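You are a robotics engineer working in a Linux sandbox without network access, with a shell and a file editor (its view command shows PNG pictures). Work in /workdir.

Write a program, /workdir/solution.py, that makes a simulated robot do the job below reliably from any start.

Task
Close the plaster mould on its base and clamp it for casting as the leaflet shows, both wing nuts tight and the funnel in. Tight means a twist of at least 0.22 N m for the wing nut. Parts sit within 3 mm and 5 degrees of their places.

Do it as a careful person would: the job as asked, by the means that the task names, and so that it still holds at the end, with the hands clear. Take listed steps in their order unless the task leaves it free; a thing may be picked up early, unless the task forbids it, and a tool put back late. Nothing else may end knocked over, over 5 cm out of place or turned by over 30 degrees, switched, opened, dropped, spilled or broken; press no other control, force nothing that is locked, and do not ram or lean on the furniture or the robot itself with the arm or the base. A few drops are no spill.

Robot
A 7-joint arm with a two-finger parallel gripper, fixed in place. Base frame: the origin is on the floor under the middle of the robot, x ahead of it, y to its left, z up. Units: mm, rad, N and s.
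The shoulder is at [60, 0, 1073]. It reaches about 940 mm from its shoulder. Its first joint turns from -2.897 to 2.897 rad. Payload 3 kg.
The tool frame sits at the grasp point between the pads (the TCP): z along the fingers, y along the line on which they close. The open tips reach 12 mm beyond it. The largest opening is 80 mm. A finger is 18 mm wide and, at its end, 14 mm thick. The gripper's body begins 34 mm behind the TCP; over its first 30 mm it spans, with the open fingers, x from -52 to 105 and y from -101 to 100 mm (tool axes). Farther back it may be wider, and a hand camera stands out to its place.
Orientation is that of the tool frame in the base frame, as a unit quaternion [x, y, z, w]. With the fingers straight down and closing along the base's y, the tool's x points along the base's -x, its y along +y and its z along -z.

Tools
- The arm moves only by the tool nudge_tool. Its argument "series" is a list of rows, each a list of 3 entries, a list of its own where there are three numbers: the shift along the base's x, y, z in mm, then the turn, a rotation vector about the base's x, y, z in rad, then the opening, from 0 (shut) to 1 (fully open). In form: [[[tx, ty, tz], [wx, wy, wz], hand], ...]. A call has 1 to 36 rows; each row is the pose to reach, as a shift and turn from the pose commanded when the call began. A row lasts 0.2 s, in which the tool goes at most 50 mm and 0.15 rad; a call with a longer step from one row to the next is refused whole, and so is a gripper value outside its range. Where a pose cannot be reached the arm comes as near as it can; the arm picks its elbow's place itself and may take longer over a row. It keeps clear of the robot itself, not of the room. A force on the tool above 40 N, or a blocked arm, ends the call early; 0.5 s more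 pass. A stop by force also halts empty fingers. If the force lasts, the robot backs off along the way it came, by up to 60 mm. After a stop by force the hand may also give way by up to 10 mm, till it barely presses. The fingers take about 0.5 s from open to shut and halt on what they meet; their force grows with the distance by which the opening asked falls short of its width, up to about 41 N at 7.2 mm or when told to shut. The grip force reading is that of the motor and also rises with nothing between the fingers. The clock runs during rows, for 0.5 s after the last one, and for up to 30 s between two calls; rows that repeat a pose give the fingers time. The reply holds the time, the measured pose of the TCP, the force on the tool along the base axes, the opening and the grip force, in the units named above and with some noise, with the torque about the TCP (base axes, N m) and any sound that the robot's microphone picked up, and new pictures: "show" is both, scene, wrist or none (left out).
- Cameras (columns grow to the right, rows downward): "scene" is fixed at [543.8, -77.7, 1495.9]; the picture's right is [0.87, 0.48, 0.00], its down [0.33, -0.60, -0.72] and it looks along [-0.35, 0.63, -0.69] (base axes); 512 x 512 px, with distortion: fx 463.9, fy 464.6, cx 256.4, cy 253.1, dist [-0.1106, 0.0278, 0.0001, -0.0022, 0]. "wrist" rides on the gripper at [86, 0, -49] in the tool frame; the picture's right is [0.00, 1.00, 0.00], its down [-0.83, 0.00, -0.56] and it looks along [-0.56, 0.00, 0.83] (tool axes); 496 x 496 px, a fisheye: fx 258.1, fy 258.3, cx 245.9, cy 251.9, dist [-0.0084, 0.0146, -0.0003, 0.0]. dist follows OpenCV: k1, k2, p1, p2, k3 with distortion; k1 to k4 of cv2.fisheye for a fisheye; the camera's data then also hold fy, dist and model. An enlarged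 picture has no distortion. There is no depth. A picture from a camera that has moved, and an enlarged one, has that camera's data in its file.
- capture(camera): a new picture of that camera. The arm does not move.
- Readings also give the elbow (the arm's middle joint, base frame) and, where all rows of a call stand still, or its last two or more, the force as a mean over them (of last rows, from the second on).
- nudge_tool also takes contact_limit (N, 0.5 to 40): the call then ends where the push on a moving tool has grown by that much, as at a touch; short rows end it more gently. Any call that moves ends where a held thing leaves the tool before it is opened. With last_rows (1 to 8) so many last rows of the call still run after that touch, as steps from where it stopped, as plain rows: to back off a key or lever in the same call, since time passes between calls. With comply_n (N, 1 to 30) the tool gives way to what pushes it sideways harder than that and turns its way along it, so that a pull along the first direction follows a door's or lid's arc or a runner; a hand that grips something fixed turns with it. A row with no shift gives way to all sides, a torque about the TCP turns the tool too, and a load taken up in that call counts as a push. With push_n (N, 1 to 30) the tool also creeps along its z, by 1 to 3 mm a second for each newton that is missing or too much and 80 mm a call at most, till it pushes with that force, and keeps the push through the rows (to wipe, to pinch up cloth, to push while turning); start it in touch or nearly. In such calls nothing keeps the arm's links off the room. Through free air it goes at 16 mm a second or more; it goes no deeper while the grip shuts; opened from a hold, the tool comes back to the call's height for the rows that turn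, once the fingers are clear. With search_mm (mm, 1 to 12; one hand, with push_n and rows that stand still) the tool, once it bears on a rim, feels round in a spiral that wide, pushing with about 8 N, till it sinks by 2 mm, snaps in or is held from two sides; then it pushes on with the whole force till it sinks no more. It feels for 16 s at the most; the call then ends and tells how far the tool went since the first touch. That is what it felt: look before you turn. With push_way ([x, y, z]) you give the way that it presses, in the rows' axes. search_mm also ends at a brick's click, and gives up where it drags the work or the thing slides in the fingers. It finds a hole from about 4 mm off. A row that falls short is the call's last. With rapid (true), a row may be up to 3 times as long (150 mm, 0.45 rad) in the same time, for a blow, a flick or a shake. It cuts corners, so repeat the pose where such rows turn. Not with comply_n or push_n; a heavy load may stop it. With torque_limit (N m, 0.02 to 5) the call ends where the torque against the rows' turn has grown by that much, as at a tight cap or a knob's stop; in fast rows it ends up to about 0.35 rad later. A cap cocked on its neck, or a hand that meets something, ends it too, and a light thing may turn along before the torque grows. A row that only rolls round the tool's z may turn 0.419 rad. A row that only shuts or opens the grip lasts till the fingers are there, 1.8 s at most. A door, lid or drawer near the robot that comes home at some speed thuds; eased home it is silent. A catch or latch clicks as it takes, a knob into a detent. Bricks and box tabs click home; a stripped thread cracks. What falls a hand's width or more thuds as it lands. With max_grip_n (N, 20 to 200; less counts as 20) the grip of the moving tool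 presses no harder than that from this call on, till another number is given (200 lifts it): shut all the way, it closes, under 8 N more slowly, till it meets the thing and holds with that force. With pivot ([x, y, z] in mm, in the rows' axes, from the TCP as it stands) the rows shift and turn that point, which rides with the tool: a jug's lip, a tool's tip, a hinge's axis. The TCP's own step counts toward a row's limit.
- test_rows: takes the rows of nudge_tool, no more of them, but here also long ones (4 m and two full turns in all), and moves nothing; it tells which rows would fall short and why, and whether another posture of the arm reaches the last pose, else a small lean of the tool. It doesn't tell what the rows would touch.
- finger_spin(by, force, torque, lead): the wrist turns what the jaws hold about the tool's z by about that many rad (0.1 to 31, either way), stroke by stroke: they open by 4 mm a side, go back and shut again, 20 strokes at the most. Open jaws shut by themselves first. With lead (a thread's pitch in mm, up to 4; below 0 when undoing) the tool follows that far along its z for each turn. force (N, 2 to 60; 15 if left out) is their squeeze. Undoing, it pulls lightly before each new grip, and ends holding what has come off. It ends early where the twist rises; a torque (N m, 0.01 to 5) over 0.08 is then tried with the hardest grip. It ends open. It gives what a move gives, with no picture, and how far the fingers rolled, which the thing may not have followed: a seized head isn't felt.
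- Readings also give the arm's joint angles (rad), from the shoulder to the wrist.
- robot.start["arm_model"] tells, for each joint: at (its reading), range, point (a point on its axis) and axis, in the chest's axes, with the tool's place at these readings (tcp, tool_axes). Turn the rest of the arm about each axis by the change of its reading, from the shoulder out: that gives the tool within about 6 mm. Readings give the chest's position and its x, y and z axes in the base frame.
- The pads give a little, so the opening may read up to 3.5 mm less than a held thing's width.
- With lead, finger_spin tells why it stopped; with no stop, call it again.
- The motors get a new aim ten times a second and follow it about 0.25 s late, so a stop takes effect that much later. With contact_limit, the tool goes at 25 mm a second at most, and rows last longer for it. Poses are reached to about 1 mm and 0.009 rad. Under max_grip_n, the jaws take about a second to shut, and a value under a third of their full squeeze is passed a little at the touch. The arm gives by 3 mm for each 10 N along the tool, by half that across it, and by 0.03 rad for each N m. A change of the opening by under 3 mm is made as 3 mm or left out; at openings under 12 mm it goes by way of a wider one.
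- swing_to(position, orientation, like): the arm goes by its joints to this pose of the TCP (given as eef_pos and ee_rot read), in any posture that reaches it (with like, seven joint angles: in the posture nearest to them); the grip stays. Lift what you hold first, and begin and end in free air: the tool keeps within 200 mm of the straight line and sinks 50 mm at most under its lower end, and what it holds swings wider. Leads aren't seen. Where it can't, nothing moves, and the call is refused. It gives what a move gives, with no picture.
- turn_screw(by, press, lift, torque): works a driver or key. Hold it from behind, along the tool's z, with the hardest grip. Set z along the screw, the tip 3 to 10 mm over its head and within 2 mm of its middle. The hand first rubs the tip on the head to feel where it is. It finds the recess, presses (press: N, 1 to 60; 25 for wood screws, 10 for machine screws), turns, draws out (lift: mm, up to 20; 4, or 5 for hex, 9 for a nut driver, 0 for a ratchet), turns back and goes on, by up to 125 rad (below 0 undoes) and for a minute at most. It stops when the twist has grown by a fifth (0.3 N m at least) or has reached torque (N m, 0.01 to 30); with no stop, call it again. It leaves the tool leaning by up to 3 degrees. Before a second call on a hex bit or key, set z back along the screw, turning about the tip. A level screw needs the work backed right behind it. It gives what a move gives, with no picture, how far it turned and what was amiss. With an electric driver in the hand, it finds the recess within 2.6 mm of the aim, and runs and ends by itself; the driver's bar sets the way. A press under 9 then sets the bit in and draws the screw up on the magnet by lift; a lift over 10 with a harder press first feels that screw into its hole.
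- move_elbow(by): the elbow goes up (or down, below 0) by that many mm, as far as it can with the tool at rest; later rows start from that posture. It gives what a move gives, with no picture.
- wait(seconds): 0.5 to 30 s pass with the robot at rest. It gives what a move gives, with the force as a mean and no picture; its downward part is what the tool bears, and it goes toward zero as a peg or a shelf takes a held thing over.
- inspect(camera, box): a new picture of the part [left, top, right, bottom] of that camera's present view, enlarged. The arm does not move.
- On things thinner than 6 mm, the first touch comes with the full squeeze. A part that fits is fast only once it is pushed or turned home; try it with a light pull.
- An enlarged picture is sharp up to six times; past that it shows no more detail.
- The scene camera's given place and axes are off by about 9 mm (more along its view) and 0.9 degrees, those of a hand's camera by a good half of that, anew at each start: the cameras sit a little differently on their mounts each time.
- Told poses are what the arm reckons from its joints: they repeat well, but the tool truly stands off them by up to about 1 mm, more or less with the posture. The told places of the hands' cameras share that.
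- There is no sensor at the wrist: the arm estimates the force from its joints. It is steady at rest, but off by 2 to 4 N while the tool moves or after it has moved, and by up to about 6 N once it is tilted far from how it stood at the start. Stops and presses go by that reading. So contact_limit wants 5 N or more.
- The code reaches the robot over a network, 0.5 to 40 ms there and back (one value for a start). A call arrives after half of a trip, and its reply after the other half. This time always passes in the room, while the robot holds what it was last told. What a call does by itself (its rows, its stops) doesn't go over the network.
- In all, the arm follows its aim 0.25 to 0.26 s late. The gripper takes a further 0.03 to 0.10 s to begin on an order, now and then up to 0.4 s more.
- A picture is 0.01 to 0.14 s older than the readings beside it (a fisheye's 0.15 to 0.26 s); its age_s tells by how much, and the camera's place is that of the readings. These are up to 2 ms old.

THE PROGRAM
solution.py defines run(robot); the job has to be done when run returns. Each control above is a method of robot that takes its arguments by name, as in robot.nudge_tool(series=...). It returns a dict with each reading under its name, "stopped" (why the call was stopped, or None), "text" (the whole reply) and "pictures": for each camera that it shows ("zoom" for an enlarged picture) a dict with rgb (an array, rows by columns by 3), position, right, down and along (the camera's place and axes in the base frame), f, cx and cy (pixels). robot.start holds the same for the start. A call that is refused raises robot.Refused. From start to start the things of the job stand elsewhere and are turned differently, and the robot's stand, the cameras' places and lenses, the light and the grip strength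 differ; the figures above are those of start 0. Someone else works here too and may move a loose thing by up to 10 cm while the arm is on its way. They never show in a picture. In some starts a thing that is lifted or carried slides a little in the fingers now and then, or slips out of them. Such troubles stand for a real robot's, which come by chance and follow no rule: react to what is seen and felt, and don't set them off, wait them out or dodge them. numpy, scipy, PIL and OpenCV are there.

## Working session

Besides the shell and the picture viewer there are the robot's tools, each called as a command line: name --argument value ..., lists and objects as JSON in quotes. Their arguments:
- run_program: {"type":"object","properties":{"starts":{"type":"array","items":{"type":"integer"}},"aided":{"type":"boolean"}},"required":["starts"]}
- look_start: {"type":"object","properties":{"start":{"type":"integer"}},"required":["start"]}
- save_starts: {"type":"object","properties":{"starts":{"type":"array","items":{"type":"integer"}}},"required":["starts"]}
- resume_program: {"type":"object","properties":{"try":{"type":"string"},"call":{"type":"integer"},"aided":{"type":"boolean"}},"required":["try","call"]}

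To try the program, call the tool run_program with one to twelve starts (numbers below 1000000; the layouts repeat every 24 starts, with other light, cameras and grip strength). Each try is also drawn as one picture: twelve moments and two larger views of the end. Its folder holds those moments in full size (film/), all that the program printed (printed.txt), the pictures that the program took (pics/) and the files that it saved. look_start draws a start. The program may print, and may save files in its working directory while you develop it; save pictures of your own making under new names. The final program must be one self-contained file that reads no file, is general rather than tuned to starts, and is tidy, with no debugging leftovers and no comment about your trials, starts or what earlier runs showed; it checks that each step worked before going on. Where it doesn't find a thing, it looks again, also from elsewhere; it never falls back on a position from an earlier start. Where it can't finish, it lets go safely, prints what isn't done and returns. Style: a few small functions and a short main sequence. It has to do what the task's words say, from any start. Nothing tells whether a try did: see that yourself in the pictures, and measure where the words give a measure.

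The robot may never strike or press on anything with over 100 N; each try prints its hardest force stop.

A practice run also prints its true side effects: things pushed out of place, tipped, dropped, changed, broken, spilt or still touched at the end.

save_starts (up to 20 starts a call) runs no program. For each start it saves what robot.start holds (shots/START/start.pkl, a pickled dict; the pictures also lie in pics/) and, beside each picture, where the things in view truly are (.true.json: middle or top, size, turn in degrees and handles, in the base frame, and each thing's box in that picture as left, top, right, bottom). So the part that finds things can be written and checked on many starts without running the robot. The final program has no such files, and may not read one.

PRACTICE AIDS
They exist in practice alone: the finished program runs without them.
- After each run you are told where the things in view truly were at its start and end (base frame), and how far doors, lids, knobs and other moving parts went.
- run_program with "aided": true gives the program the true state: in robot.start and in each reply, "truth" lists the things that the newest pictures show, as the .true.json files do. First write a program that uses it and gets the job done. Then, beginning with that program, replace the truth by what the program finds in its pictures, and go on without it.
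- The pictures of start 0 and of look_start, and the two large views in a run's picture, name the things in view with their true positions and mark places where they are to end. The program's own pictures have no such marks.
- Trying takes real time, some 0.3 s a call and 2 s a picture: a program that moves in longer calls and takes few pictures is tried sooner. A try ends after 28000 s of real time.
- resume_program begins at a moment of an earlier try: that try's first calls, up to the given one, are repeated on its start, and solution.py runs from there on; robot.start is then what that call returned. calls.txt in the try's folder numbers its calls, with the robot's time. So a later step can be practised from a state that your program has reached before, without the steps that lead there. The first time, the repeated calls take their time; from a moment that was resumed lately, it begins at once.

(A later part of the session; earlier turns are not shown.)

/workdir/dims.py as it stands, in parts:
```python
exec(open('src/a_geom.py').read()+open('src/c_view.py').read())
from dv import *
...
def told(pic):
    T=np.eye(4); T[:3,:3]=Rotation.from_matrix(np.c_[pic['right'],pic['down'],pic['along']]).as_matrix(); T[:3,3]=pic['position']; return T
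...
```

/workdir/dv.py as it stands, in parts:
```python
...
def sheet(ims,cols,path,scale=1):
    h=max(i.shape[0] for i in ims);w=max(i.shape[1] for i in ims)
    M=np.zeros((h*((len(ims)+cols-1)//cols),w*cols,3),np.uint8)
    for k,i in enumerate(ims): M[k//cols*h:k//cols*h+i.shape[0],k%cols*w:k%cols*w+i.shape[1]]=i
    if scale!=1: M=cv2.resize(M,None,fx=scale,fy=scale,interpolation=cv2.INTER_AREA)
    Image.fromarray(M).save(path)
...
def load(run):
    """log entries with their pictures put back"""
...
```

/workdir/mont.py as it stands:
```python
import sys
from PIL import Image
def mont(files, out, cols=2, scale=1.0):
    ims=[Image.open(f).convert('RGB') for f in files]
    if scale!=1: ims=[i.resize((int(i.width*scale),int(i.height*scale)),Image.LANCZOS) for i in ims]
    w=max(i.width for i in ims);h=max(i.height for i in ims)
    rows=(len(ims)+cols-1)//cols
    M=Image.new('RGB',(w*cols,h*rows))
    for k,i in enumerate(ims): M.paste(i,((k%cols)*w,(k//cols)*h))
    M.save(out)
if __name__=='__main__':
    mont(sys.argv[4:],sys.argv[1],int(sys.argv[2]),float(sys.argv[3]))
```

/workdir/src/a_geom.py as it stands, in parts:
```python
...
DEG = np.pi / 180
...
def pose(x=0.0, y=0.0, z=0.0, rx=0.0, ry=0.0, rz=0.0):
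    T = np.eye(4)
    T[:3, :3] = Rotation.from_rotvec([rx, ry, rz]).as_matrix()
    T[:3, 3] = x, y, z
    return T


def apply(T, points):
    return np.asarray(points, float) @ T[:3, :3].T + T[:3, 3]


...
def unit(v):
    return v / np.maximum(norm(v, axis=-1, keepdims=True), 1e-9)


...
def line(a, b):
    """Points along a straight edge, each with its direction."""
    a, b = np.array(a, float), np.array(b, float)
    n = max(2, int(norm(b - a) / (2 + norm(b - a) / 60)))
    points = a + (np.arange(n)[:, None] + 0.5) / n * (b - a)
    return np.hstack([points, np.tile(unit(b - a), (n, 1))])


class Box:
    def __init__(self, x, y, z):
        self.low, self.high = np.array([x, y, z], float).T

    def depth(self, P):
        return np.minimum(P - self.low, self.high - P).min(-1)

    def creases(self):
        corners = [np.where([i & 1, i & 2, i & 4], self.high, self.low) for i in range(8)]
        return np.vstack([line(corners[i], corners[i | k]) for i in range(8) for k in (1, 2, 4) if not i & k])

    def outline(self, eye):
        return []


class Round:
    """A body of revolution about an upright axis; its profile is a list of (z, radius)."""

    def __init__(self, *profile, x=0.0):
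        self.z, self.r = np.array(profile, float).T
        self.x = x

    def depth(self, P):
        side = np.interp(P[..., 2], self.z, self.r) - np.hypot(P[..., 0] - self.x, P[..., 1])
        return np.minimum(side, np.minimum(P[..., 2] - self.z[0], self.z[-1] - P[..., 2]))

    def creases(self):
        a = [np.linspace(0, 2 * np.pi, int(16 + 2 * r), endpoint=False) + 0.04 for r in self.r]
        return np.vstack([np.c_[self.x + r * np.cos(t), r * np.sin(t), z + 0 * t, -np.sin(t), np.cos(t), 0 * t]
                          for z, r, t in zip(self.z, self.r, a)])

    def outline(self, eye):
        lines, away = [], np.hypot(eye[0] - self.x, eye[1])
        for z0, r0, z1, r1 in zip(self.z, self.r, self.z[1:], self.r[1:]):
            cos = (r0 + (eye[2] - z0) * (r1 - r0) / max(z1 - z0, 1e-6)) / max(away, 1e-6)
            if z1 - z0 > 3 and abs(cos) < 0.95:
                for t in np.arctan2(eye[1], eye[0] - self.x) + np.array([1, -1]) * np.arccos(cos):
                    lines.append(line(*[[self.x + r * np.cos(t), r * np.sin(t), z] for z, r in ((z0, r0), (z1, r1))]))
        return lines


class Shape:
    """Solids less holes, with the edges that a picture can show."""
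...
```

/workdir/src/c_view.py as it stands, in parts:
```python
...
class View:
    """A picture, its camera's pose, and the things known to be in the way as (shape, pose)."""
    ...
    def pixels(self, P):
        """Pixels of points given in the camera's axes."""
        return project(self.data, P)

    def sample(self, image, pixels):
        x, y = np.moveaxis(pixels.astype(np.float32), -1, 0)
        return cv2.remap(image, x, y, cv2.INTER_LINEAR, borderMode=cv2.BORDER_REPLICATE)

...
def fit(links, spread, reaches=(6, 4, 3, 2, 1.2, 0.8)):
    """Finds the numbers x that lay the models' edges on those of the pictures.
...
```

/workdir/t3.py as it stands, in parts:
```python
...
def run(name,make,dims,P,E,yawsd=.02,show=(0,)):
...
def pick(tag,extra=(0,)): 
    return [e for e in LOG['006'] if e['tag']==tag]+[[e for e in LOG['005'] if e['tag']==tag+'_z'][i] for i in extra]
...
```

```bash
cd /workdir && cat t4.py t3.py && ls start0/pics shots/0 shots/0/pics && python3 -c "
import pickle
s=pickle.load(open('shots/0/start.pkl','rb'))
for k,v in s.items():
    if k not in('pictures',): print(k, str(v)[:900])
print({c:{k:(v if k!='rgb' else v.shape) for k,v in p.items()} for c,p in s['pictures'].items()})
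"; cat shots/0/pics/000_scene.true.json | head -c 3000
```

```text
exec(open('dims.py').read())
def base(hx=100,hy=85,h=16,sx=78,sr=7,sh=126,st=154,tr=3.9,pr=6,ph=8):
    return Shape([Box((-hx,hx),(-hy,hy),(-h,0)),Round((-1,pr),(ph-1.5,pr),(ph,pr-1.5))]+[Round((-1,sr),(sh,sr),(sh+.001,tr),(st-1,tr),(st,tr-1),x=x) for x in(-sx,sx)])
def hand(w):
    return Shape([Box((-9,9),sorted((s*w/2,s*(w/2+14))),(-6,12)) for s in(1,-1)]+[Box((-10,10),sorted((s*(w/2+8),s*(w/2+27))),(-34,-6)) for s in(1,-1)]+[Box((-22,22),(-102,102),(-100,-34))])
out=[]
for st in (0,1,3,5,7,8):
    L=load(f'007_start{st}')
    t=[t for n,k,r in L for t in r.get('truth') or [] if t['name']=='casting base'][0]
    B=pose(*t['centre'][:2],766,rz=t['yaw']*DEG)
    E=[(p,r['last']) for n,k,r in L[1:] for c,p in r['pictures'].items()][-13:]
    M0=pose(86,0,-48.3); M0[:3,:3]=Rotation.from_matrix(np.array([[0,1,0],[-.827,0,-.5622],[-.5622,0,.827]]).T).as_matrix()
    tools=[]
    for p,l in E:
        T=told(p)@inv(M0); T[:3,3]=l['eef_pos']; tools.append(T)
    V=[View(p,T@M0) for (p,l),T in zip(E,tools)]
    use=[0,1,2,4,6,8,10]
    def links(ks): return [(V[k],lambda x,k=k,j=j: inv(pose(*x[10+3*j:13+3*j])@tools[k]@M0@pose(*x[:6]))@B@pose(x[6],x[7],x[8],0,0,x[9])) for j,k in enumerate(ks)]
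    sp=[5,5,5,.01,.01,.01,3,3,.05,.01]+[.3]*21
    for R in ((12,8,6,4,3,2,1.2,.8),(2,1.2,.8,.6)):
        x,s=fit([(v,base(),f) for v,f in links(use)],sp,R)
        M0=M0@pose(*x[:6]); B=B@pose(x[6],x[7],x[8],0,0,x[9])
        for v,T,(p,l) in zip(V,tools,E): v.camera=T@M0; v.blockers=[(hand(l['gripper_width']),T)]
    print(st,M0[:3,3],B[:3,3]-[*t['centre'][:2],766],s,'offs',x[10:].std().round(2))
    for k in (11,):
        v=V[k]; w=E[k][1]['gripper_width']; v.blockers=[]; v.camera=M0
        def pad(x1,x0,z1,z0,t,g): return Shape([Box((x0,x1),sorted((s*(w/2+g),s*(w/2+t))),(z0,z1)) for s in(1,-1)])
        x,sh=fitdims(pad,dict(x1=(9,.05),x0=(-9,.05),z1=(9.8,.5),z0=(-5.8,.05),t=(9.5,.2),g=(.1,.2)),[(v,lambda x:inv(M0)@pose(*x))],[2,2,2],(3,2,1.5,1,.7,.5))
        print('   pad shift',x); out.append(draw(v,[(sh,pose(*x))])[100:400])
sheet(out[:3],3,'v/a.png')
exec(open('dims.py').read())
C=np.load('C1.npy')
out=[]
def run(name,make,dims,P,E,yawsd=.02,show=(0,)):
    V=[View(e['pic'],told(e['pic'])@C) for e in E]
    def cam(x,k): return pose(*x[4+3*k:7+3*k])@V[k].camera
    W=lambda x: P@pose(x[0],x[1],x[2],0,0,x[3])
    links=[(v,lambda x,k=k: inv(cam(x,k))@W(x)) for k,v in enumerate(V)]
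    print(name,len(V))
    x,sh=fitdims(make,dims,links,[2,2,2,yawsd]+[.3]*3*len(V))
    print('  ',x[:3],x[3]/DEG,abs(x[4:]).max())
    cams=[cam(x,k) for k in range(len(V))]
    for v,c in zip(V,cams): v.camera=c
    for k in show: out.append(draw(V[k],[(sh,W(x))]))
def pick(tag,extra=(0,)): 
    return [e for e in LOG['006'] if e['tag']==tag]+[[e for e in LOG['005'] if e['tag']==tag+'_z'][i] for i in extra]
run('collar',lambda R,h,c,r: Shape([Round((0,R-c),(c,R),(h-c,R),(h,R-c))],[Round((-1,r),(h,r),(h+1,r))]),dict(R=(28,.1),h=(26,.3),c=(1.5,.5),r=(12.5,1)),pose(201,468,750),pick('plaster collar'))
run('funnel',lambda R,h,r,z1,z2,r2,fr,fz: Shape([Round((0,fr),(fz,fr)),Round((fz,r2),(z1,R),(h,R))],[Round((fz+1,r2-3),(z2,r),(h,r),(h+1,r))]),dict(R=(28,.1),h=(40,.3),r=(25.5,1),z1=(28,1),z2=(28,2),r2=(10,1),fr=(14,1),fz=(3,1)),pose(152,624,780),pick('slip funnel',(0,1)),show=(2,))
def yoke(L,w,h,t,g): return Shape([Box((-w,w),(-L,L),(0,h))],[Box((-w-1,w+1),(-g,g),(-1,h-t))])
run('yoke',yoke,dict(L=(51.5,.3),w=(8,.3),h=(47,.3),t=(14,1),g=(42.5,1)),pose(552,318,750,rz=-149*DEG),pick('mould yoke',()),show=(1,))
def bar(L,w,h,sx,r,R): return Shape([Box((-L,L),(-w,w),(0,h))],[Round((-1,q),(h,q),(h+1,q),x=x) for x,q in((-sx,r),(0,R),(sx,r))])
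run('bar',bar,dict(L=(95,.2),w=(19,.2),h=(16,.3),sx=(78,1),r=(5,1),R=(10,1)),pose(327,340,750,rz=148*DEG),pick('clamp bar'),show=(1,))
run('plug',lambda R,h,r,r2,H: Shape([Round((0,R),(h,R),(h+.001,r),(H,r2))]),dict(R=(24,.1),h=(18,1),r=(15,1),r2=(13,1),H=(21,.3)),pose(427,661,750),[e for e in LOG['005'] if e['tag']=='plaster foot plug_z'])
def half(L,t,h,R,R2,d,r,b,bh): return Shape([Box((-L,L),(0,t),(0,h))],[Round((h-d,R2),(h,R),(h+1,R)),Round((h-d-12,r-1.5),(h-d,r),(h-d+.5,r)),Round((-1,b),(0,b),(bh,b))])
run('half',half,dict(L=(52,.2),t=(42,.5),h=(105,.3),R=(30,1),R2=(28.5,1),d=(5,1),r=(13,1),b=(24.5,1),bh=(18,2)),pose(647,397,750,rz=-53*DEG)@pose(0,-18.5),pick('plaster mould half',())+[e for e in LOG['003'] if e['tag']=='half_z'][3:],show=(0,4))
run('nut',lambda R,h,c,r: Shape([Round((0,R),(h-c,R),(h,R-c))],[Round((-1,r),(h,r),(h+1,r))]),dict(R=(9,.2),h=(12,1),c=(1,.5),r=(4.2,.5)),pose(246,567,780),pick('wing nut',()),show=(1,))
sheet(out,4,'v/a.png')
shots/0:
pics
start.pkl

shots/0/pics:
000_scene.json
000_scene.png
000_scene.true.json
000_wrist.json
000_wrist.png
000_wrist.true.json

start0/pics:
000_scene.json
000_scene.png
000_wrist.json
000_wrist.png
stopped None
text time: 0.0
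eef_pos: [-87.3, 404.3, 1033.0]
ee_rot: [0.001, 1.0, 0.0, 0.0]
ft_force: [0.0, 0.0, 0.0]
moment: [0.0, 0.0, 0.0]
gripper_width: 79.9
gripper_force: 0.1
joint angles: [1.698, -0.314, 0.216, 2.506, 0.084, 0.944, 1.857]
elbow: [45.1, -22.8, 1397.8]
chest position: [-0.2, 0.0, 1073.1]
chest axes: [[1.0, 0.0, 0.0], [0.0, 1.0, 0.0], [0.0, 0.0, 1.0]]
time 0.0
eef_pos [-87.3, 404.3, 1033.0]
ee_rot [0.001, 1.0, 0.0, 0.0]
ft_force [0.0, 0.0, 0.0]
moment [0.0, 0.0, 0.0]
gripper_width 79.9
gripper_force 0.1
joint angles [1.698, -0.314, 0.216, 2.506, 0.084, 0.944, 1.857]
elbow [45.1, -22.8, 1397.8]
chest position [-0.2, 0.0, 1073.1]
chest axes [[1.0, 0.0, 0.0], [0.0, 1.0, 0.0], [0.0, 0.0, 1.0]]
arm_model {'at': [1.69786, -0.31398, 0.21642, 2.50577, 0.08308, 0.94492, 1.85651], 'range': [[-2.86234, 2.86234], [-1.72788, 1.72788], [-2.86234, 2.86234], [0.10472, 3.03687], [-2.86234, 2.86234], [-0.57596, 3.12414], [-3.64774, 2.07694]], 'point': [[60.0, 0.0, 0.0], [60.0, 0.0, 0.0], [72.4, -96.8, 300.6], [45.1, -23.0, 325.4], [-62.5, 319.9, 167.0], [-62.5, 319.9, 167.0], [-87.2, 404.3, 59.9]], 'axis': [[0.0, 0.0, 1.0], [-0.9919, -0.1268, 0.0], [0.0391, -0.3063, 0.9511], [-0.9429, -0.3264, -0.0663], [-0.2279, 0.7775, -0.5862], [-0.9598, -0.2806, 0.001], [-0.0008, -0.0007, -1.0]], 'slides': [False, False, False, False, False, False, False], 'tcp': [-87.3, 404.2, -40.1], 'tool_axes': [[-1.0, 0.0012, 0.0008], [0.0012, 1.0, -0.0007], [-0.0008, -0.0007, -1.0]]}
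{'scene': {'position': array([ 543.8,  -77.7, 1495.9]), 'right': array([0.8746, 0.4848, 0.    ]), 'down': array([ 0.3342, -0.6029, -0.7244]), 'along': array([-0.3512,  0.6336, -0.6894]), 'f': 463.9, 'cx': 256.4, 'cy': 253.1, 'fy': 464.6, 'dist': array([-1.106e-01,  2.780e-02,  1.000e-04, -2.200e-03,  0.000e+00]), 'model': 'radial', 'age_s': 0.024, 'rgb': (512, 512, 3)}, 'wrist': {'position': array([-173.2,  405.2, 1081.3]), 'right': array([ 0.0014,  1.    , -0.0013]), 'down': array([ 8.273e-01, -4.000e-04,  5.619e-01]), 'along': array([ 0.5619, -0.0019, -0.8273]), 'f': 258.1, 'cx': 245.9, 'cy': 251.9, 'fy': 258.3, 'dist': array([-0.0084,  0.0146, -0.0003,  0.    ]), 'model': 'fisheye', 'age_s': 0.183, 'rgb': (496, 496, 3)}}
{"time_s": 0.0, "things": [{"name": "plaster foot plug", "centre": [211.0, 754.0, 761.0], "size": [48.0, 48.0, 21.0], "yaw": 126.0, "tilt": 0, "foot_top_z": [750.0, 771.0], "box": [292, 219, 312, 237]}, {"name": "plaster mould half", "centre": [134.0, 823.0, 802.0], "size": [104.0, 47.0, 105.0], "yaw": -173.0, "tilt": 0, "foot_top_z": [750.0, 855.0], "box": [265, 166, 311, 217]}, {"name": "plaster mould half", "centre": [542.0, 385.0, 802.0], "size": [104.0, 47.0, 105.0], "yaw": 162.0, "tilt": 0, "foot_top_z": [750.0, 855.0], "box": [349, 350, 428, 438]}, {"name": "mould yoke", "centre": [319.0, 344.0, 773.0], "size": [16.0, 103.0, 47.0], "yaw": -7.0, "tilt": 0, "foot_top_z": [750.0, 797.0], "box": [238, 339, 279, 396]}, {"name": "mould yoke", "centre": [403.0, 405.0, 773.0], "size": [16.0, 103.0, 47.0], "yaw": 25.0, "tilt": 0, "foot_top_z": [750.0, 797.0], "box": [309, 331, 321, 393]}, {"name": "plaster collar", "centre": [-13.0, 642.0, 763.0], "size": [56.0, 56.0, 26.0], "yaw": 72.0, "tilt": 0, "foot_top_z": [750.0, 776.0], "box": [190, 212, 213, 234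]}, {"name": "clamp bar", "centre": [139.0, 497.0, 758.0], "size": [190.0, 38.0, 16.0], "yaw": -46.0, "tilt": 0, "foot_top_z": [750.0, 766.0], "box": [205, 250, 240, 321]}, {"name": "slip funnel", "centre": [51.0, 730.0, 788.0], "size": [56.0, 56.0, 64.0], "yaw": 148.0, "tilt": 0, "foot_top_z": [756.0, 820.0], "box": [230, 187, 253, 211]}, {"name": "wing nut", "centre": [104.0, 697.0, 791.0], "size": [40.0, 18.0, 23.0], "yaw": 58.0, "tilt": 0, "foot_top_z": [780.0, 803.0], "box": [245, 211, 261, 223]}, {"name": "wing nut", "centre": [144.0, 671.0, 791.0], "size": [40.0, 18.0, 23.0], "yaw": 58.0, "tilt": 0, "foot_top_z": [780.0, 803.0], "box": [255, 222, 270, 234]}, {"name": "funnel rest", "centre": [94.0, 703.0, 768.0], "size": [160.0, 44.0, 37.0], "yaw": -32.0, "tilt": 0, "foot_top_z": [750.0, 787.0], "box": [229, 202, 271, 249]}]}
```

View /workdir/runs/007_start5/film.png

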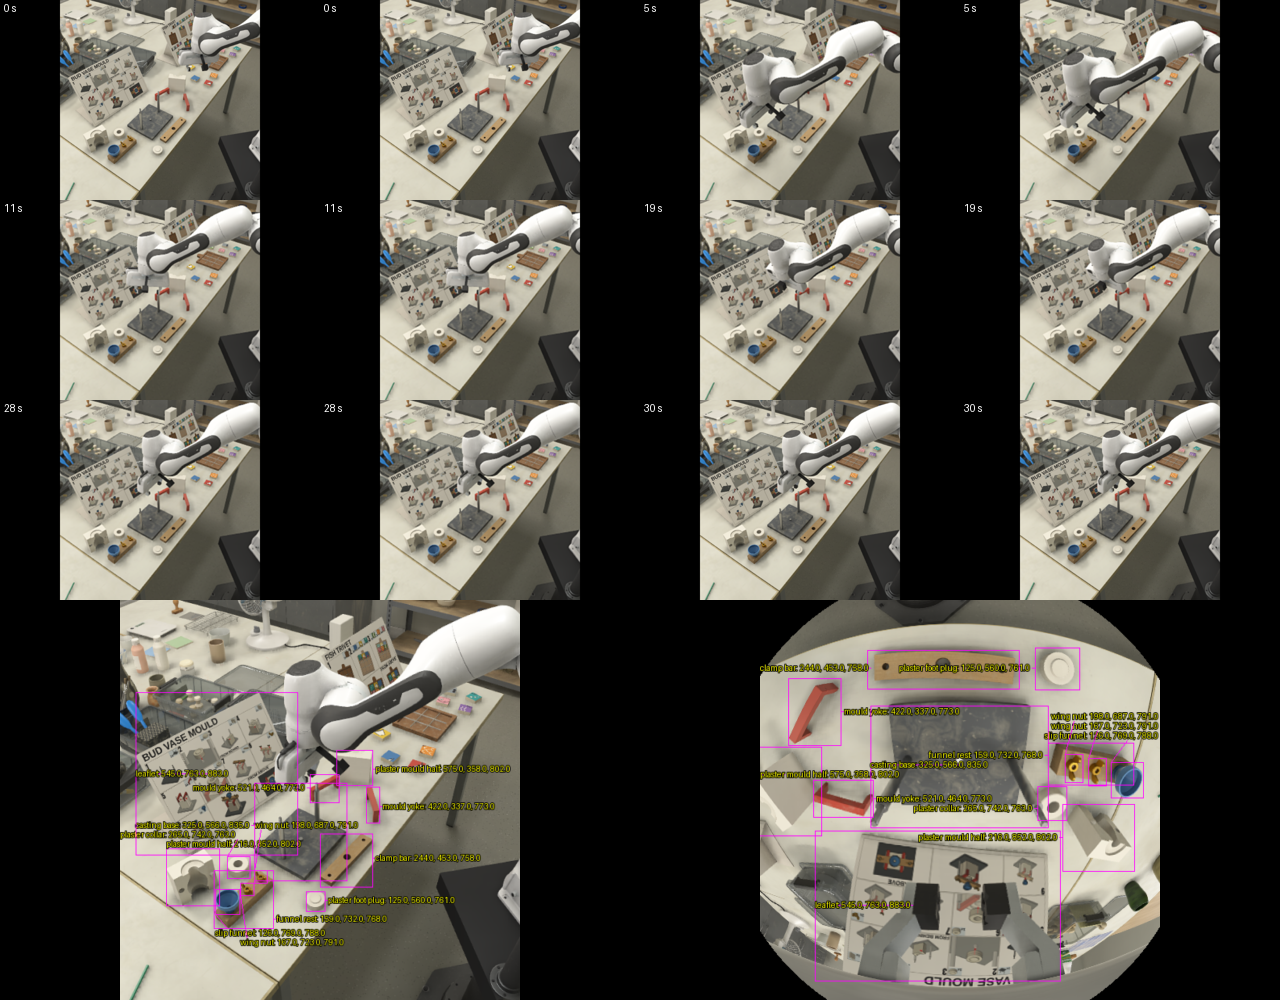

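```bash
cd /workdir && ls runs/007_start0/pics | grep png | tr '\n' ' ' && python3 mont.py v/a.png 4 0.75 $(for s in 0 1 2 3 4 5 6 7 8 9 10 11; do echo shots/$s/pics/000_scene.png; done) && python3 - <<'E'
exec(open('dims.py').read())
ims=[]
for st in (0,3,7,8):
    L=load(f'007_start{st}')
    E=[(p,r['last']) for n,k,r in L[1:] for c,p in r['pictures'].items()][-13:]
    ims+=[p['rgb'] for p,l in E[:3]]
sheet(ims,3,'v/b.png',0.9)
E
```

```text
000_scene.png 000_wrist.png 002_wrist.png 006_wrist.png 008_wrist.png 011_wrist.png 013_wrist.png 014_zoom.png 017_wrist.png 018_zoom.png 020_wrist.png 021_zoom.png 024_wrist.png 025_zoom.png 029_zoom.png 031_zoom.png 
```

View /workdir/v/a.png

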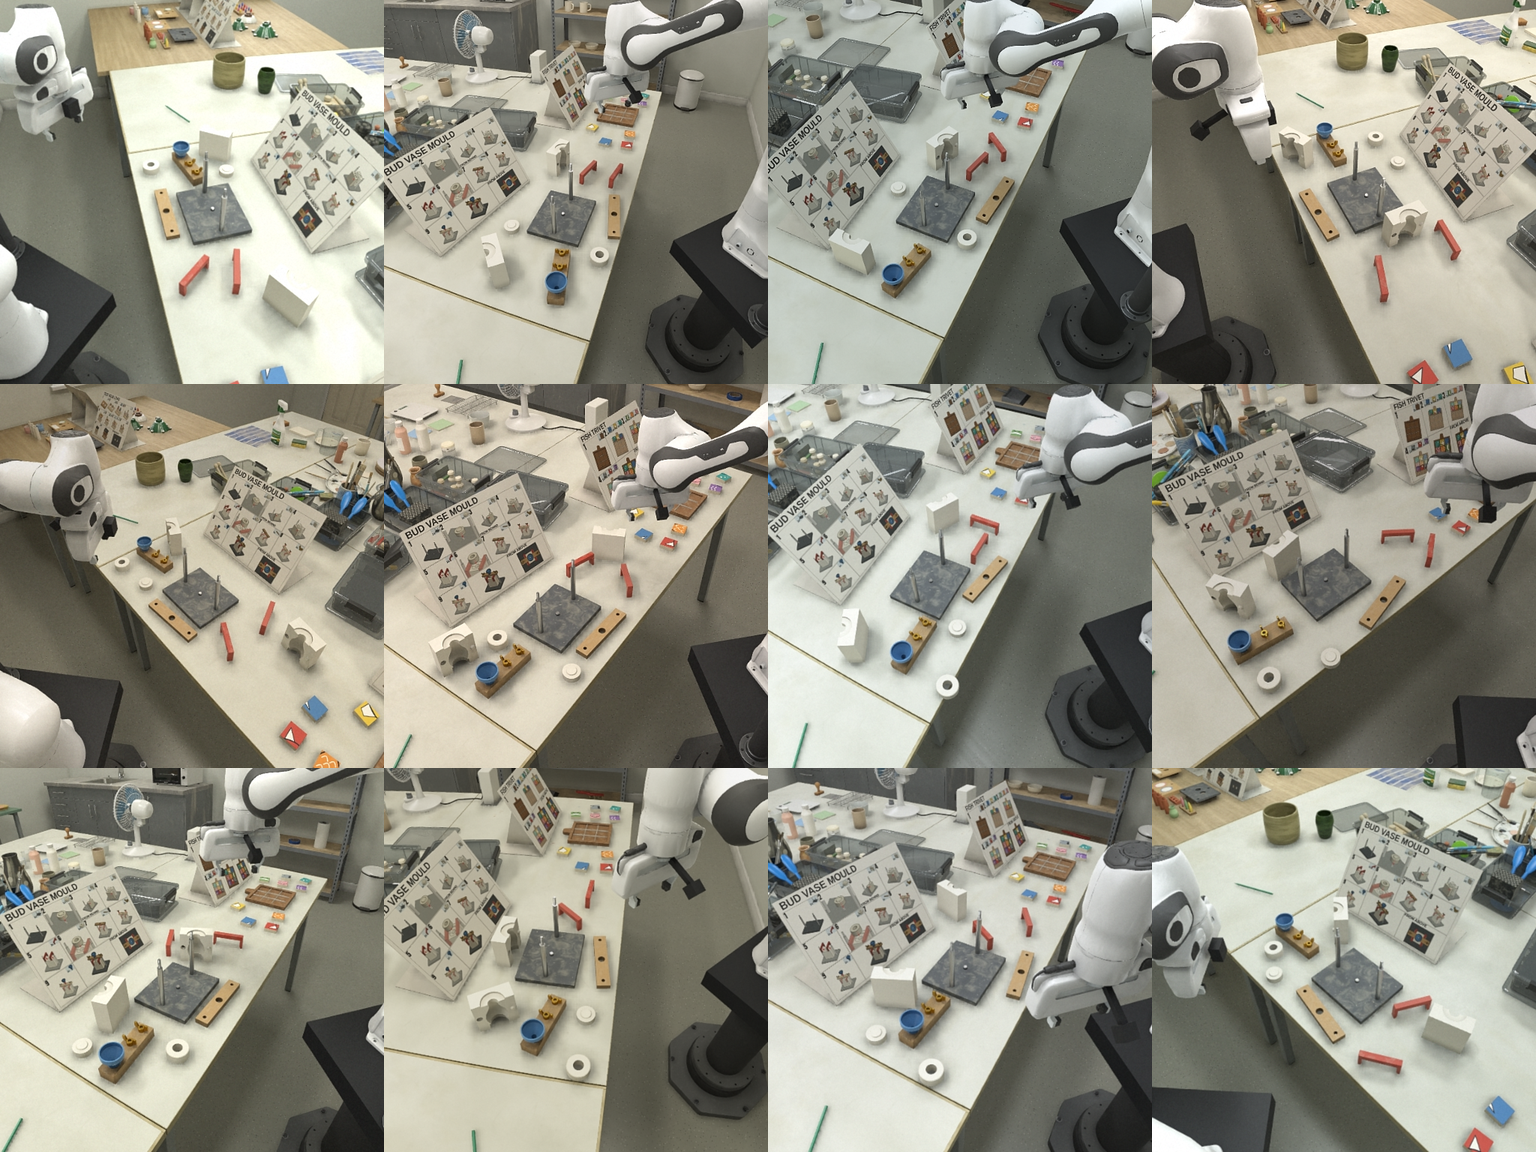

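View /workdir/v/b.png

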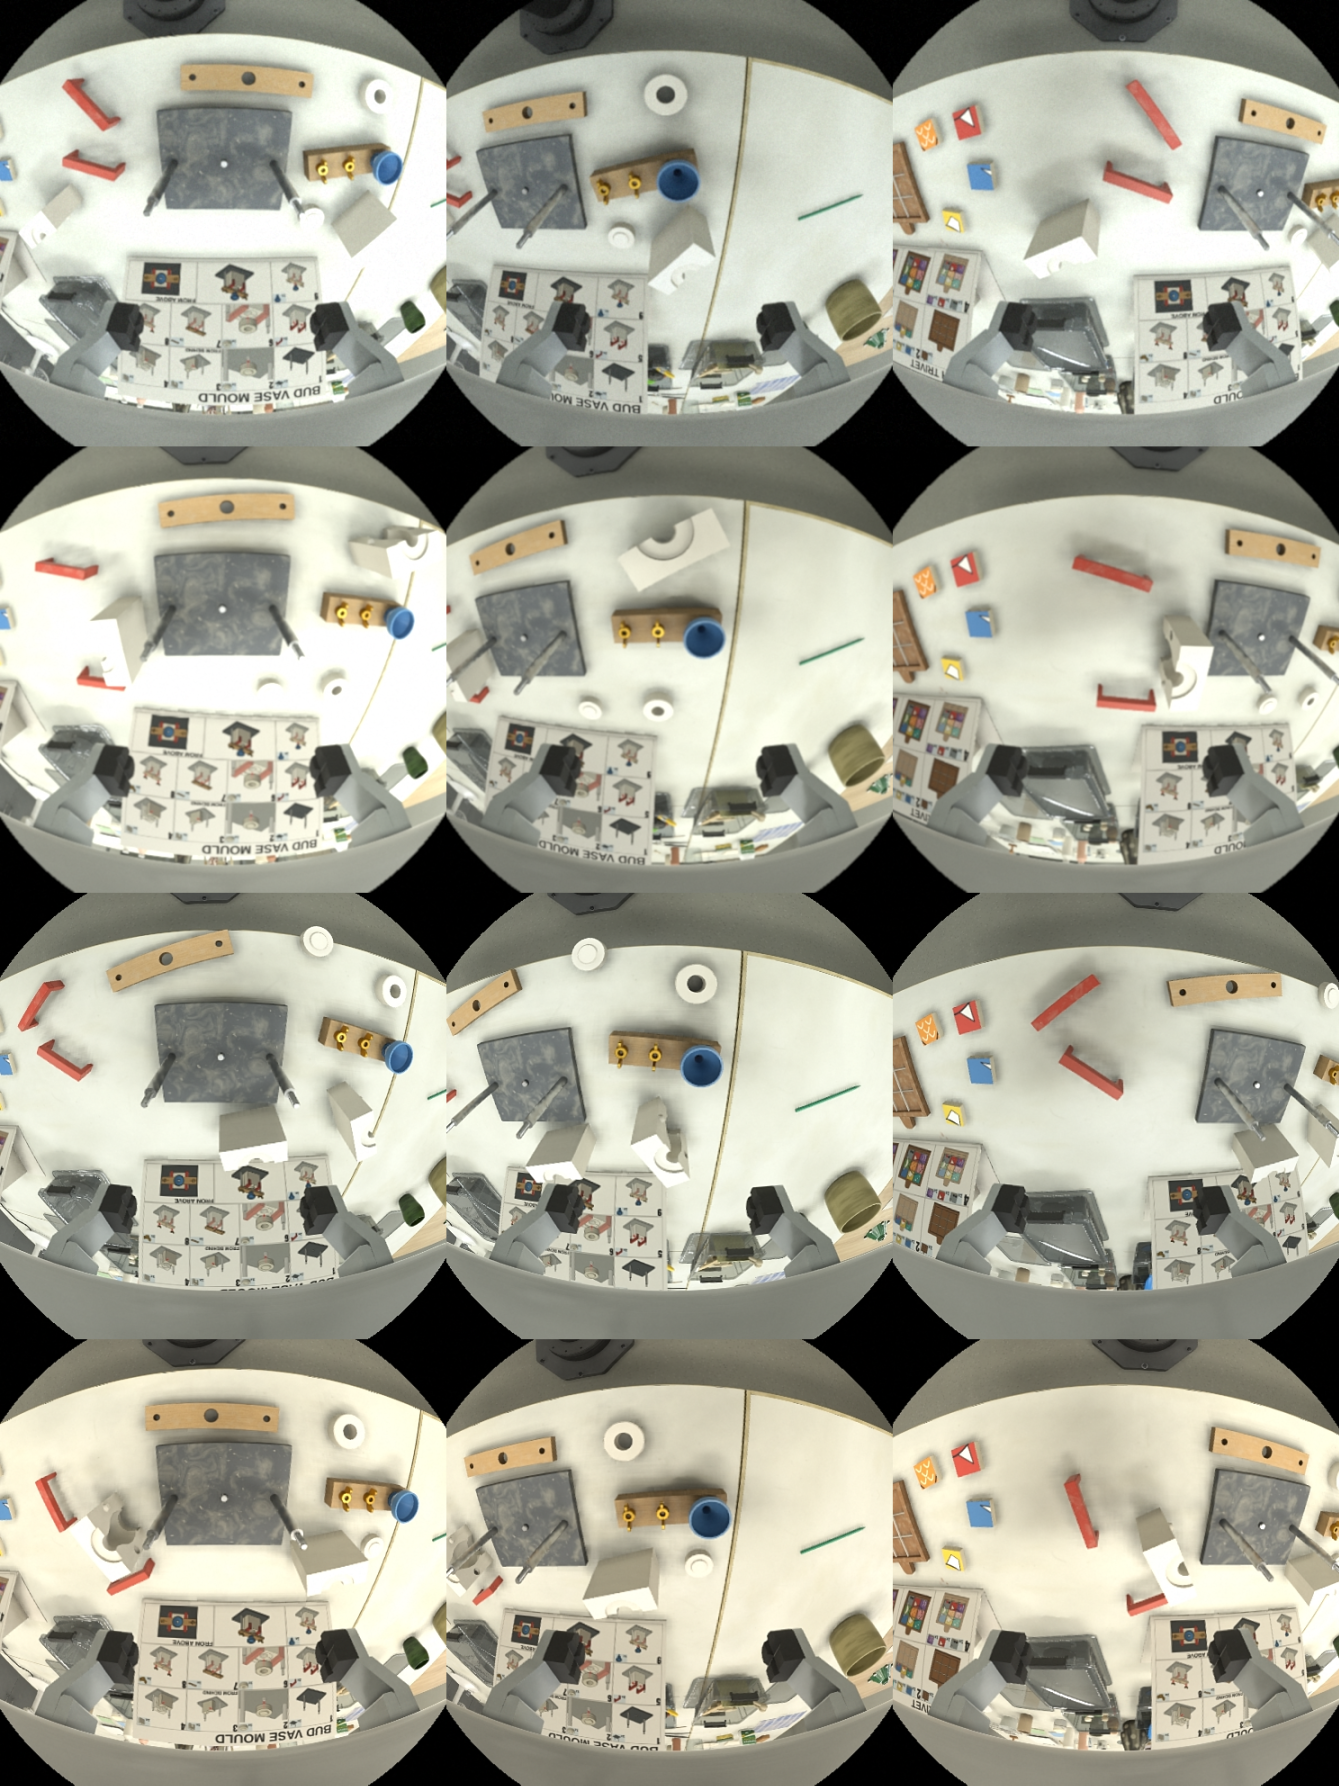

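```bash
cd /workdir && python3 - <<'E'
import pickle, numpy as np
from dv import *
for r in ('003','005','006'):
    L=pickle.load(open(f'runs/{r}_start1/log.pkl','rb'))
    print(r,[(i,e['tag']) for i,e in enumerate(L) if 'nut' in e['tag'] or 'half' in e['tag'] or 'leaf' in e['tag']])
E
head -20 dims.py | grep LOG; grep -n LOG t*.py | head -3
```

```text
003 [(0, 'leaf'), (1, 'leafz'), (2, 'leafz'), (3, 'leafz'), (10, 'half'), (11, 'half_z'), (12, 'half'), (13, 'half_z'), (14, 'half'), (15, 'half_z'), (16, 'half'), (17, 'half_z'), (18, 'half'), (19, 'half_z'), (20, 'half'), (21, 'half_z')]
005 [(16, 'wing nut'), (17, 'wing nut_z')]
006 [(21, 'wing nut'), (22, 'wing nut'), (23, 'wing nut'), (24, 'wing nut_h'), (25, 'wing nut_s'), (26, 'wing nut_s'), (38, 'plaster mould half'), (39, 'plaster mould half'), (40, 'plaster mould half'), (41, 'plaster mould half_h'), (42, 'plaster mould half_s'), (43, 'plaster mould half_s')]
t2.py:4:E=[e for e in LOG['003'] if e['tag']=='base_z']+[e for e in LOG['006'] if e['tag']=='base']
t3.py:16:    return [e for e in LOG['006'] if e['tag']==tag]+[[e for e in LOG['005'] if e['tag']==tag+'_z'][i] for i in extra]
t3.py:23:run('plug',lambda R,h,r,r2,H: Shape([Round((0,R),(h,R),(h+.001,r),(H,r2))]),dict(R=(24,.1),h=(18,1),r=(15,1),r2=(13,1),H=(21,.3)),pose(427,661,750),[e for e in LOG['005'] if e['tag']=='plaster foot plug_z'])
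```

```bash
cd /workdir && python3 - <<'E'
import pickle, numpy as np
from dv import *
G={r:pickle.load(open(f'runs/{r}_start1/log.pkl','rb')) for r in ('003','005','006')}
ims=[G['006'][i]['pic']['rgb'] for i in (21,22,23,24)]+[G['003'][i]['pic']['rgb'] for i in (11,13,15,17,19,21)]+[G['006'][41]['pic']['rgb'],G['003'][0]['pic']['rgb']]
sheet(ims,4,'v/a.png',0.8)
E
```

```text
(no output)
```

View /workdir/v/a.png

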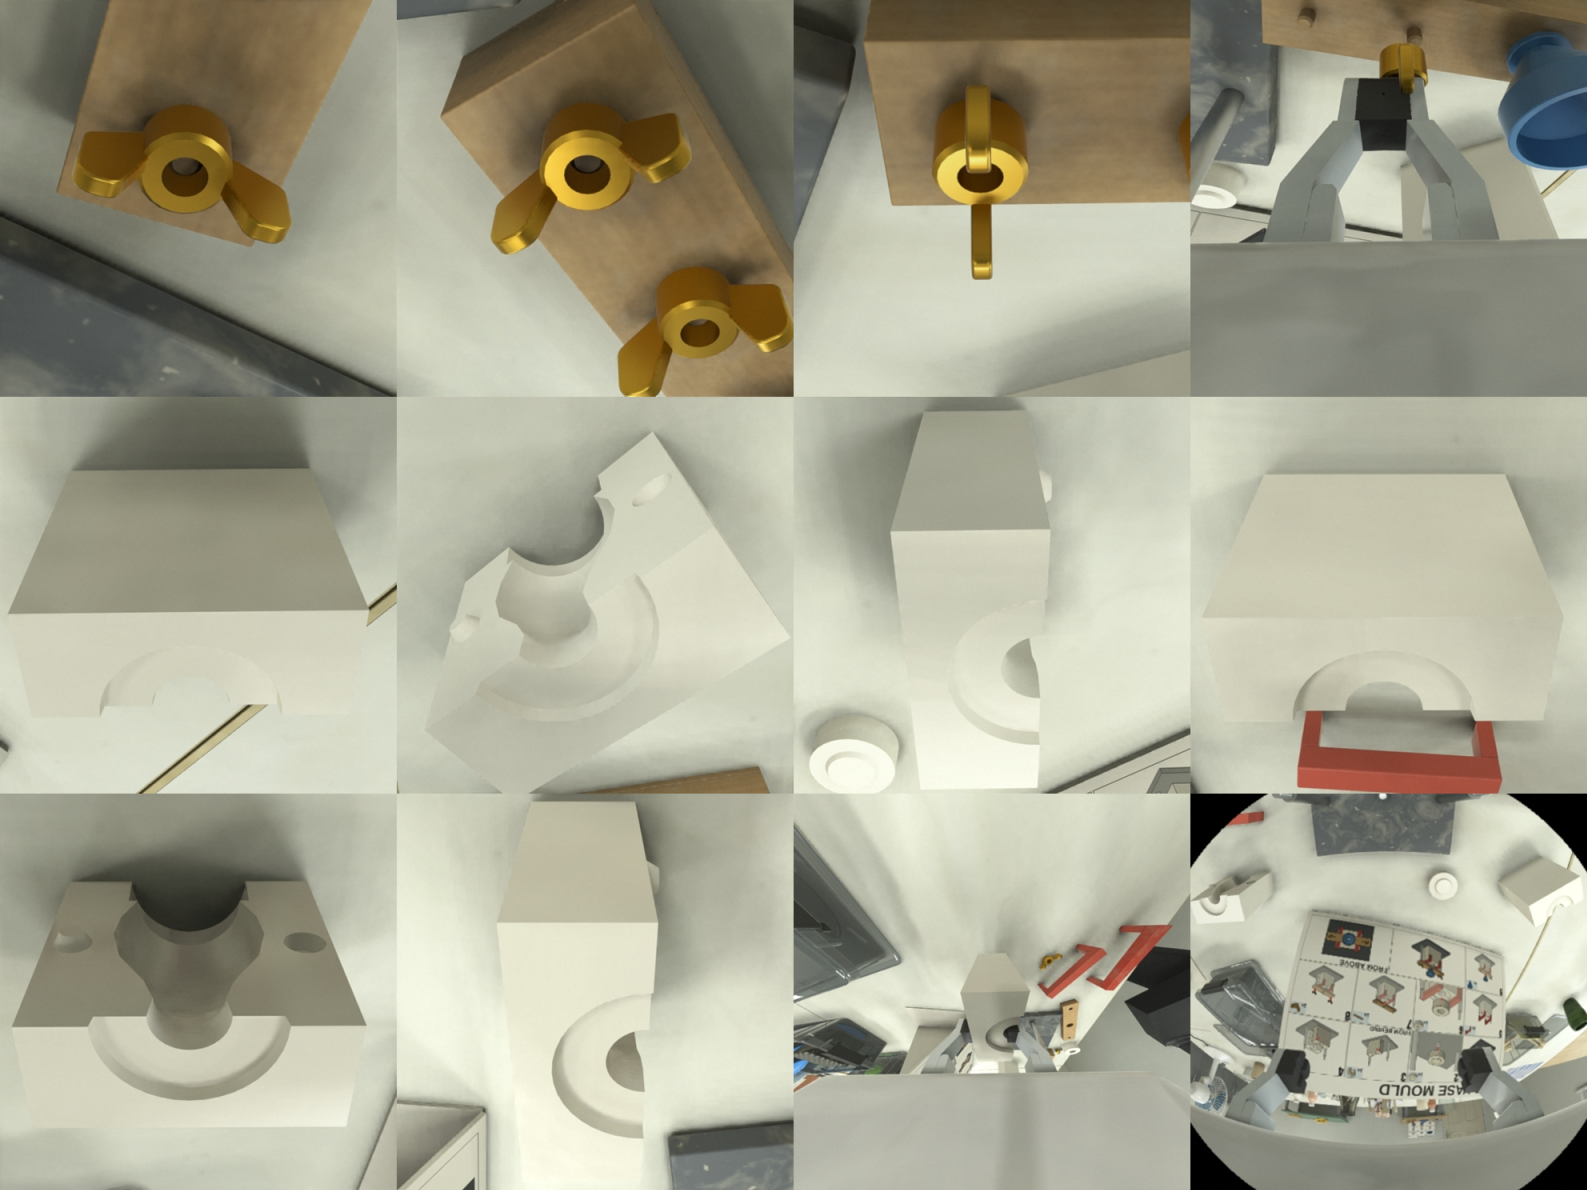

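```bash
cd /workdir && python3 - <<'E'
import re
s=open('src/a_geom.py').read()
old=s[s.index('class Box:'):s.index('class Round:')]
new='''class Prism:
    """A convex outline of (u, z) corners, drawn out along a level axis: y if u is x, or x if u is y."""

    def __init__(self, corners, span, along=1):
        self.corners, self.span, self.along = np.array(corners, float), span, along
        inward = unit(np.roll(self.corners, -1, 0) - self.corners)[:, ::-1] * [-1, 1]
        self.inward = inward * np.sign(inward[0] @ (self.corners.mean(0) - self.corners[0]))
        self.offset = (self.inward * self.corners).sum(1)

    def depth(self, P):
        depth = np.minimum(P[..., self.along] - self.span[0], self.span[1] - P[..., self.along])
        for (a, b), offset in zip(self.inward, self.offset):
            depth = np.minimum(depth, a * P[..., 1 - self.along] + b * P[..., 2] - offset)
        return depth

    def creases(self):
        near, far = (np.insert(self.corners, self.along, end, axis=1) for end in self.span)
        return np.vstack([line(a, b) for a, b in (*zip(near, far), *zip(near, np.roll(near, 1, 0)),
                                                  *zip(far, np.roll(far, 1, 0)))])

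    def outline(self, eye):
        return []


def box(x, y, z):
    return Prism([(x[0], z[0]), (x[1], z[0]), (x[1], z[1]), (x[0], z[1])], sorted(y))


'''
s=s.replace(old,new)
open('src/a_geom.py','w').write(s)
E
cat > t5.py <<'E'
exec(open('dims.py').read())
LOG={r:pickle.load(open(f'runs/{r}_start1/log.pkl','rb')) for r in ('003','005','006')}
exec(open('t3.py').read().split("run('collar'")[0].split('\n',1)[1])
def nut(a,b,c,d,e,f,g,h,w): return Shape([Round((0,9),(11,9),(12,8))]+[Prism([(s*8,a),(s*b,c),(s*d,e),(s*f,g),(s*h,g),(s*8,12)],(-w,w)) for s in(1,-1)],[Round((-1,4.25),(12,4.25),(13,4.25))])
run('nut',nut,dict(a=(2,1),b=(18,1),c=(10,2),d=(20,.3),e=(20,2),f=(18,1),g=(23,.3),h=(14,1),w=(2,.2)),pose(246,567,780,rz=[t for t in LOG['006'][21]['truth'] if t['name']=='wing nut'][0]['yaw']*DEG),pick('wing nut',()),yawsd=.2,show=(0,1,2))
def half(a,b,c,d,e,f,g): return Shape([box((-52,52),(0,42),(0,105))],[Round((100,28.75),(105,29.75),(106,29.75)),Round((18,a),(28,b),(40,c),(52,d),(64,e),(76,f),(88,g),(100,13),(100.5,13)),Round((-1,24.6),(0,24.6),(18,24.6))])
t=[t for t in LOG['003'][19]['truth'] if 'half' in t['name']]; print(t)
run('half',half,dict(a=(20,2),b=(26,2),c=(28,2),d=(25,2),e=(19,2),f=(13,2),g=(11,2)),pose(647,397,750,rz=-53*DEG)@pose(0,-18.5),[e for e in LOG['003'] if e['tag']=='half_z'][3:],show=(1,))
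sheet(out,4,'v/a.png')
E
python3 t5.py; python3 - <<'E'
import json,glob,numpy as np
for s in range(12):
    T={}
    for f in glob.glob(f'/workdir/shots/{s}/pics/*.true.json'):
        for t in json.load(open(f))['things']: T[t['name']]=t
    print(s,T.get('leaflet'),T.get('casting base',{}).get('centre'),T.get('casting base',{}).get('yaw'))
E
```

```text
nut 3
   a=2.38±0.68 b=18.61±0.54 c=9.07±0.79 d=20.04±0.19 e=20.00±0.63 f=17.64±0.29 g=23.00±0.23 h=12.90±0.25 w=2.02±0.07 | med miss 0.048 sup 0.90
   [-1.13 -0.89 -0.59] 0.35974012919517084 0.14255264647928406
[{'name': 'plaster mould half', 'centre': [289.0, 748.0, 802.0], 'size': [104.0, 47.0, 105.0], 'yaw': 176.0, 'tilt': 0, 'foot_top_z': [750.0, 855.0]}, {'name': 'plaster mould half', 'centre': [647.0, 397.0, 802.0], 'size': [104.0, 47.0, 105.0], 'yaw': -53.0, 'tilt': 0, 'foot_top_z': [750.0, 855.0]}]
half 3
   a=21.56±0.23 b=26.00±2.00 c=28.00±2.00 d=25.00±2.00 e=19.00±2.00 f=13.00±2.00 g=11.00±2.00 | med miss 0.073 sup 0.87
   [ 0.61 -0.18  0.47] -0.48279811127148614 0.5236795175457689
0 None None None
1 None [396.0, 495.0, 835.0] -45.0
2 None [325.0, 566.0, 835.0] -45.0
3 None [680.0, 70.0, 835.0] -90.0
4 None [361.0, 530.0, 835.0] -45.0
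5 None [325.0, 566.0, 835.0] -45.0
6 None [431.0, 601.0, 835.0] -45.0
7 None None None
8 None [361.0, 530.0, 835.0] -45.0
9 None [467.0, 566.0, 835.0] -45.0
10 None None None
11 None [361.0, 530.0, 835.0] -45.0
```

View /workdir/v/a.png

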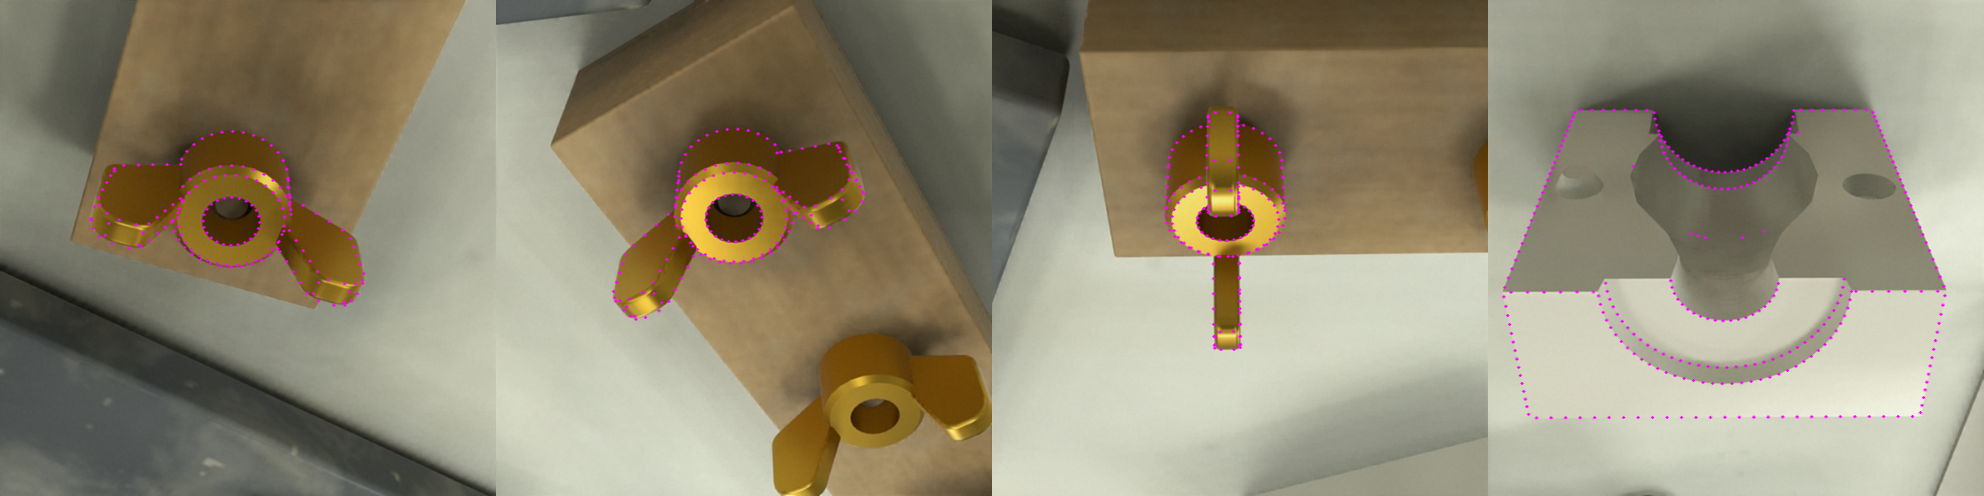

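```bash
cd /workdir && cat > t6.py <<'E'
exec(open('dims.py').read())
LOG={r:pickle.load(open(f'runs/{r}_start1/log.pkl','rb')) for r in ('003',)}
C=np.load('C1.npy')
e=LOG['003'][19]; v=View(e['pic'],told(e['pic'])@C)
H=Shape([box((-52,52),(0,42),(0,105))],[Round((100,28.75),(105,29.75),(106,29.75))])
P=pose(647,397,750,rz=-53*DEG)@pose(0,-18.5)
x,s=fit([(v,H,lambda x:inv(v.camera)@P@pose(*x))],[2,2,2,.01,.01,.02]); P=P@pose(*x); print(x,s)
X,Z=np.meshgrid(np.arange(-55,55,.2),np.arange(110,-5,-.2))
im=v.sample(v.image,v.pixels(apply(inv(v.camera)@P,np.stack([X,0*X,Z],-1))))
im=np.clip((im-im.mean())*3+128,0,255).astype(np.uint8).copy()
for z in range(0,110,10): cv2.line(im,(0,int((110-z)*5)),(549,int((110-z)*5)),(255,0,255),1); cv2.putText(im,str(z),(0,int((110-z)*5)),0,.4,(255,255,0))
for xx in range(-50,51,10): cv2.line(im,(int((xx+55)*5),0),(int((xx+55)*5),574),(255,0,255),1)
out=[im]
# leaflet
M0=pose(86,0,-48.3); M0[:3,:3]=Rotation.from_matrix(np.array([[0,1,0],[-.827,0,-.5622],[-.5622,0,.827]]).T).as_matrix()
for st in (0,1,3,5,7,8):
    L=load(f'007_start{st}')
    T={t['name']:t for n,k,r in L for t in r.get('truth') or []}
    b=T['casting base']; B=pose(*b['centre'][:2],766,rz=b['yaw']*DEG)
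    print(st,T['leaflet'],apply(inv(B),T['leaflet']['centre']))
sheet(out,4,'v/a.png')
E
python3 t6.py
```

```text
[ 0.25 -0.73  0.59  0.    0.   -0.01] 0.8670634247211336
0 {'name': 'leaflet', 'centre': [471.0, 782.0, 883.0], 'size': [420.0, 193.0, 265.0], 'yaw': -45.0, 'tilt': 0, 'foot_top_z': [750.0, 1015.0]} [  0.   305.47 117.  ]
1 {'name': 'leaflet', 'centre': [598.0, 758.0, 883.0], 'size': [420.0, 193.0, 265.0], 'yaw': -59.0, 'tilt': 0, 'foot_top_z': [750.0, 1015.0]} [-43.13 328.8  117.  ]
3 {'name': 'leaflet', 'centre': [1013.0, 77.0, 883.0], 'size': [420.0, 193.0, 265.0], 'yaw': -95.0, 'tilt': 0, 'foot_top_z': [750.0, 1015.0]} [ -7. 333. 117.]
5 {'name': 'leaflet', 'centre': [545.0, 763.0, 883.0], 'size': [420.0, 193.0, 265.0], 'yaw': -53.0, 'tilt': 0, 'foot_top_z': [750.0, 1015.0]} [ 16.26 294.86 117.  ]
7 {'name': 'leaflet', 'centre': [670.0, 826.0, 883.0], 'size': [420.0, 193.0, 265.0], 'yaw': -43.0, 'tilt': 0, 'foot_top_z': [750.0, 1015.0]} [-40.31 327.39 117.  ]
8 {'name': 'leaflet', 'centre': [572.0, 781.0, 883.0], 'size': [420.0, 193.0, 265.0], 'yaw': -47.0, 'tilt': 0, 'foot_top_z': [750.0, 1015.0]} [-28.28 326.68 117.  ]
```

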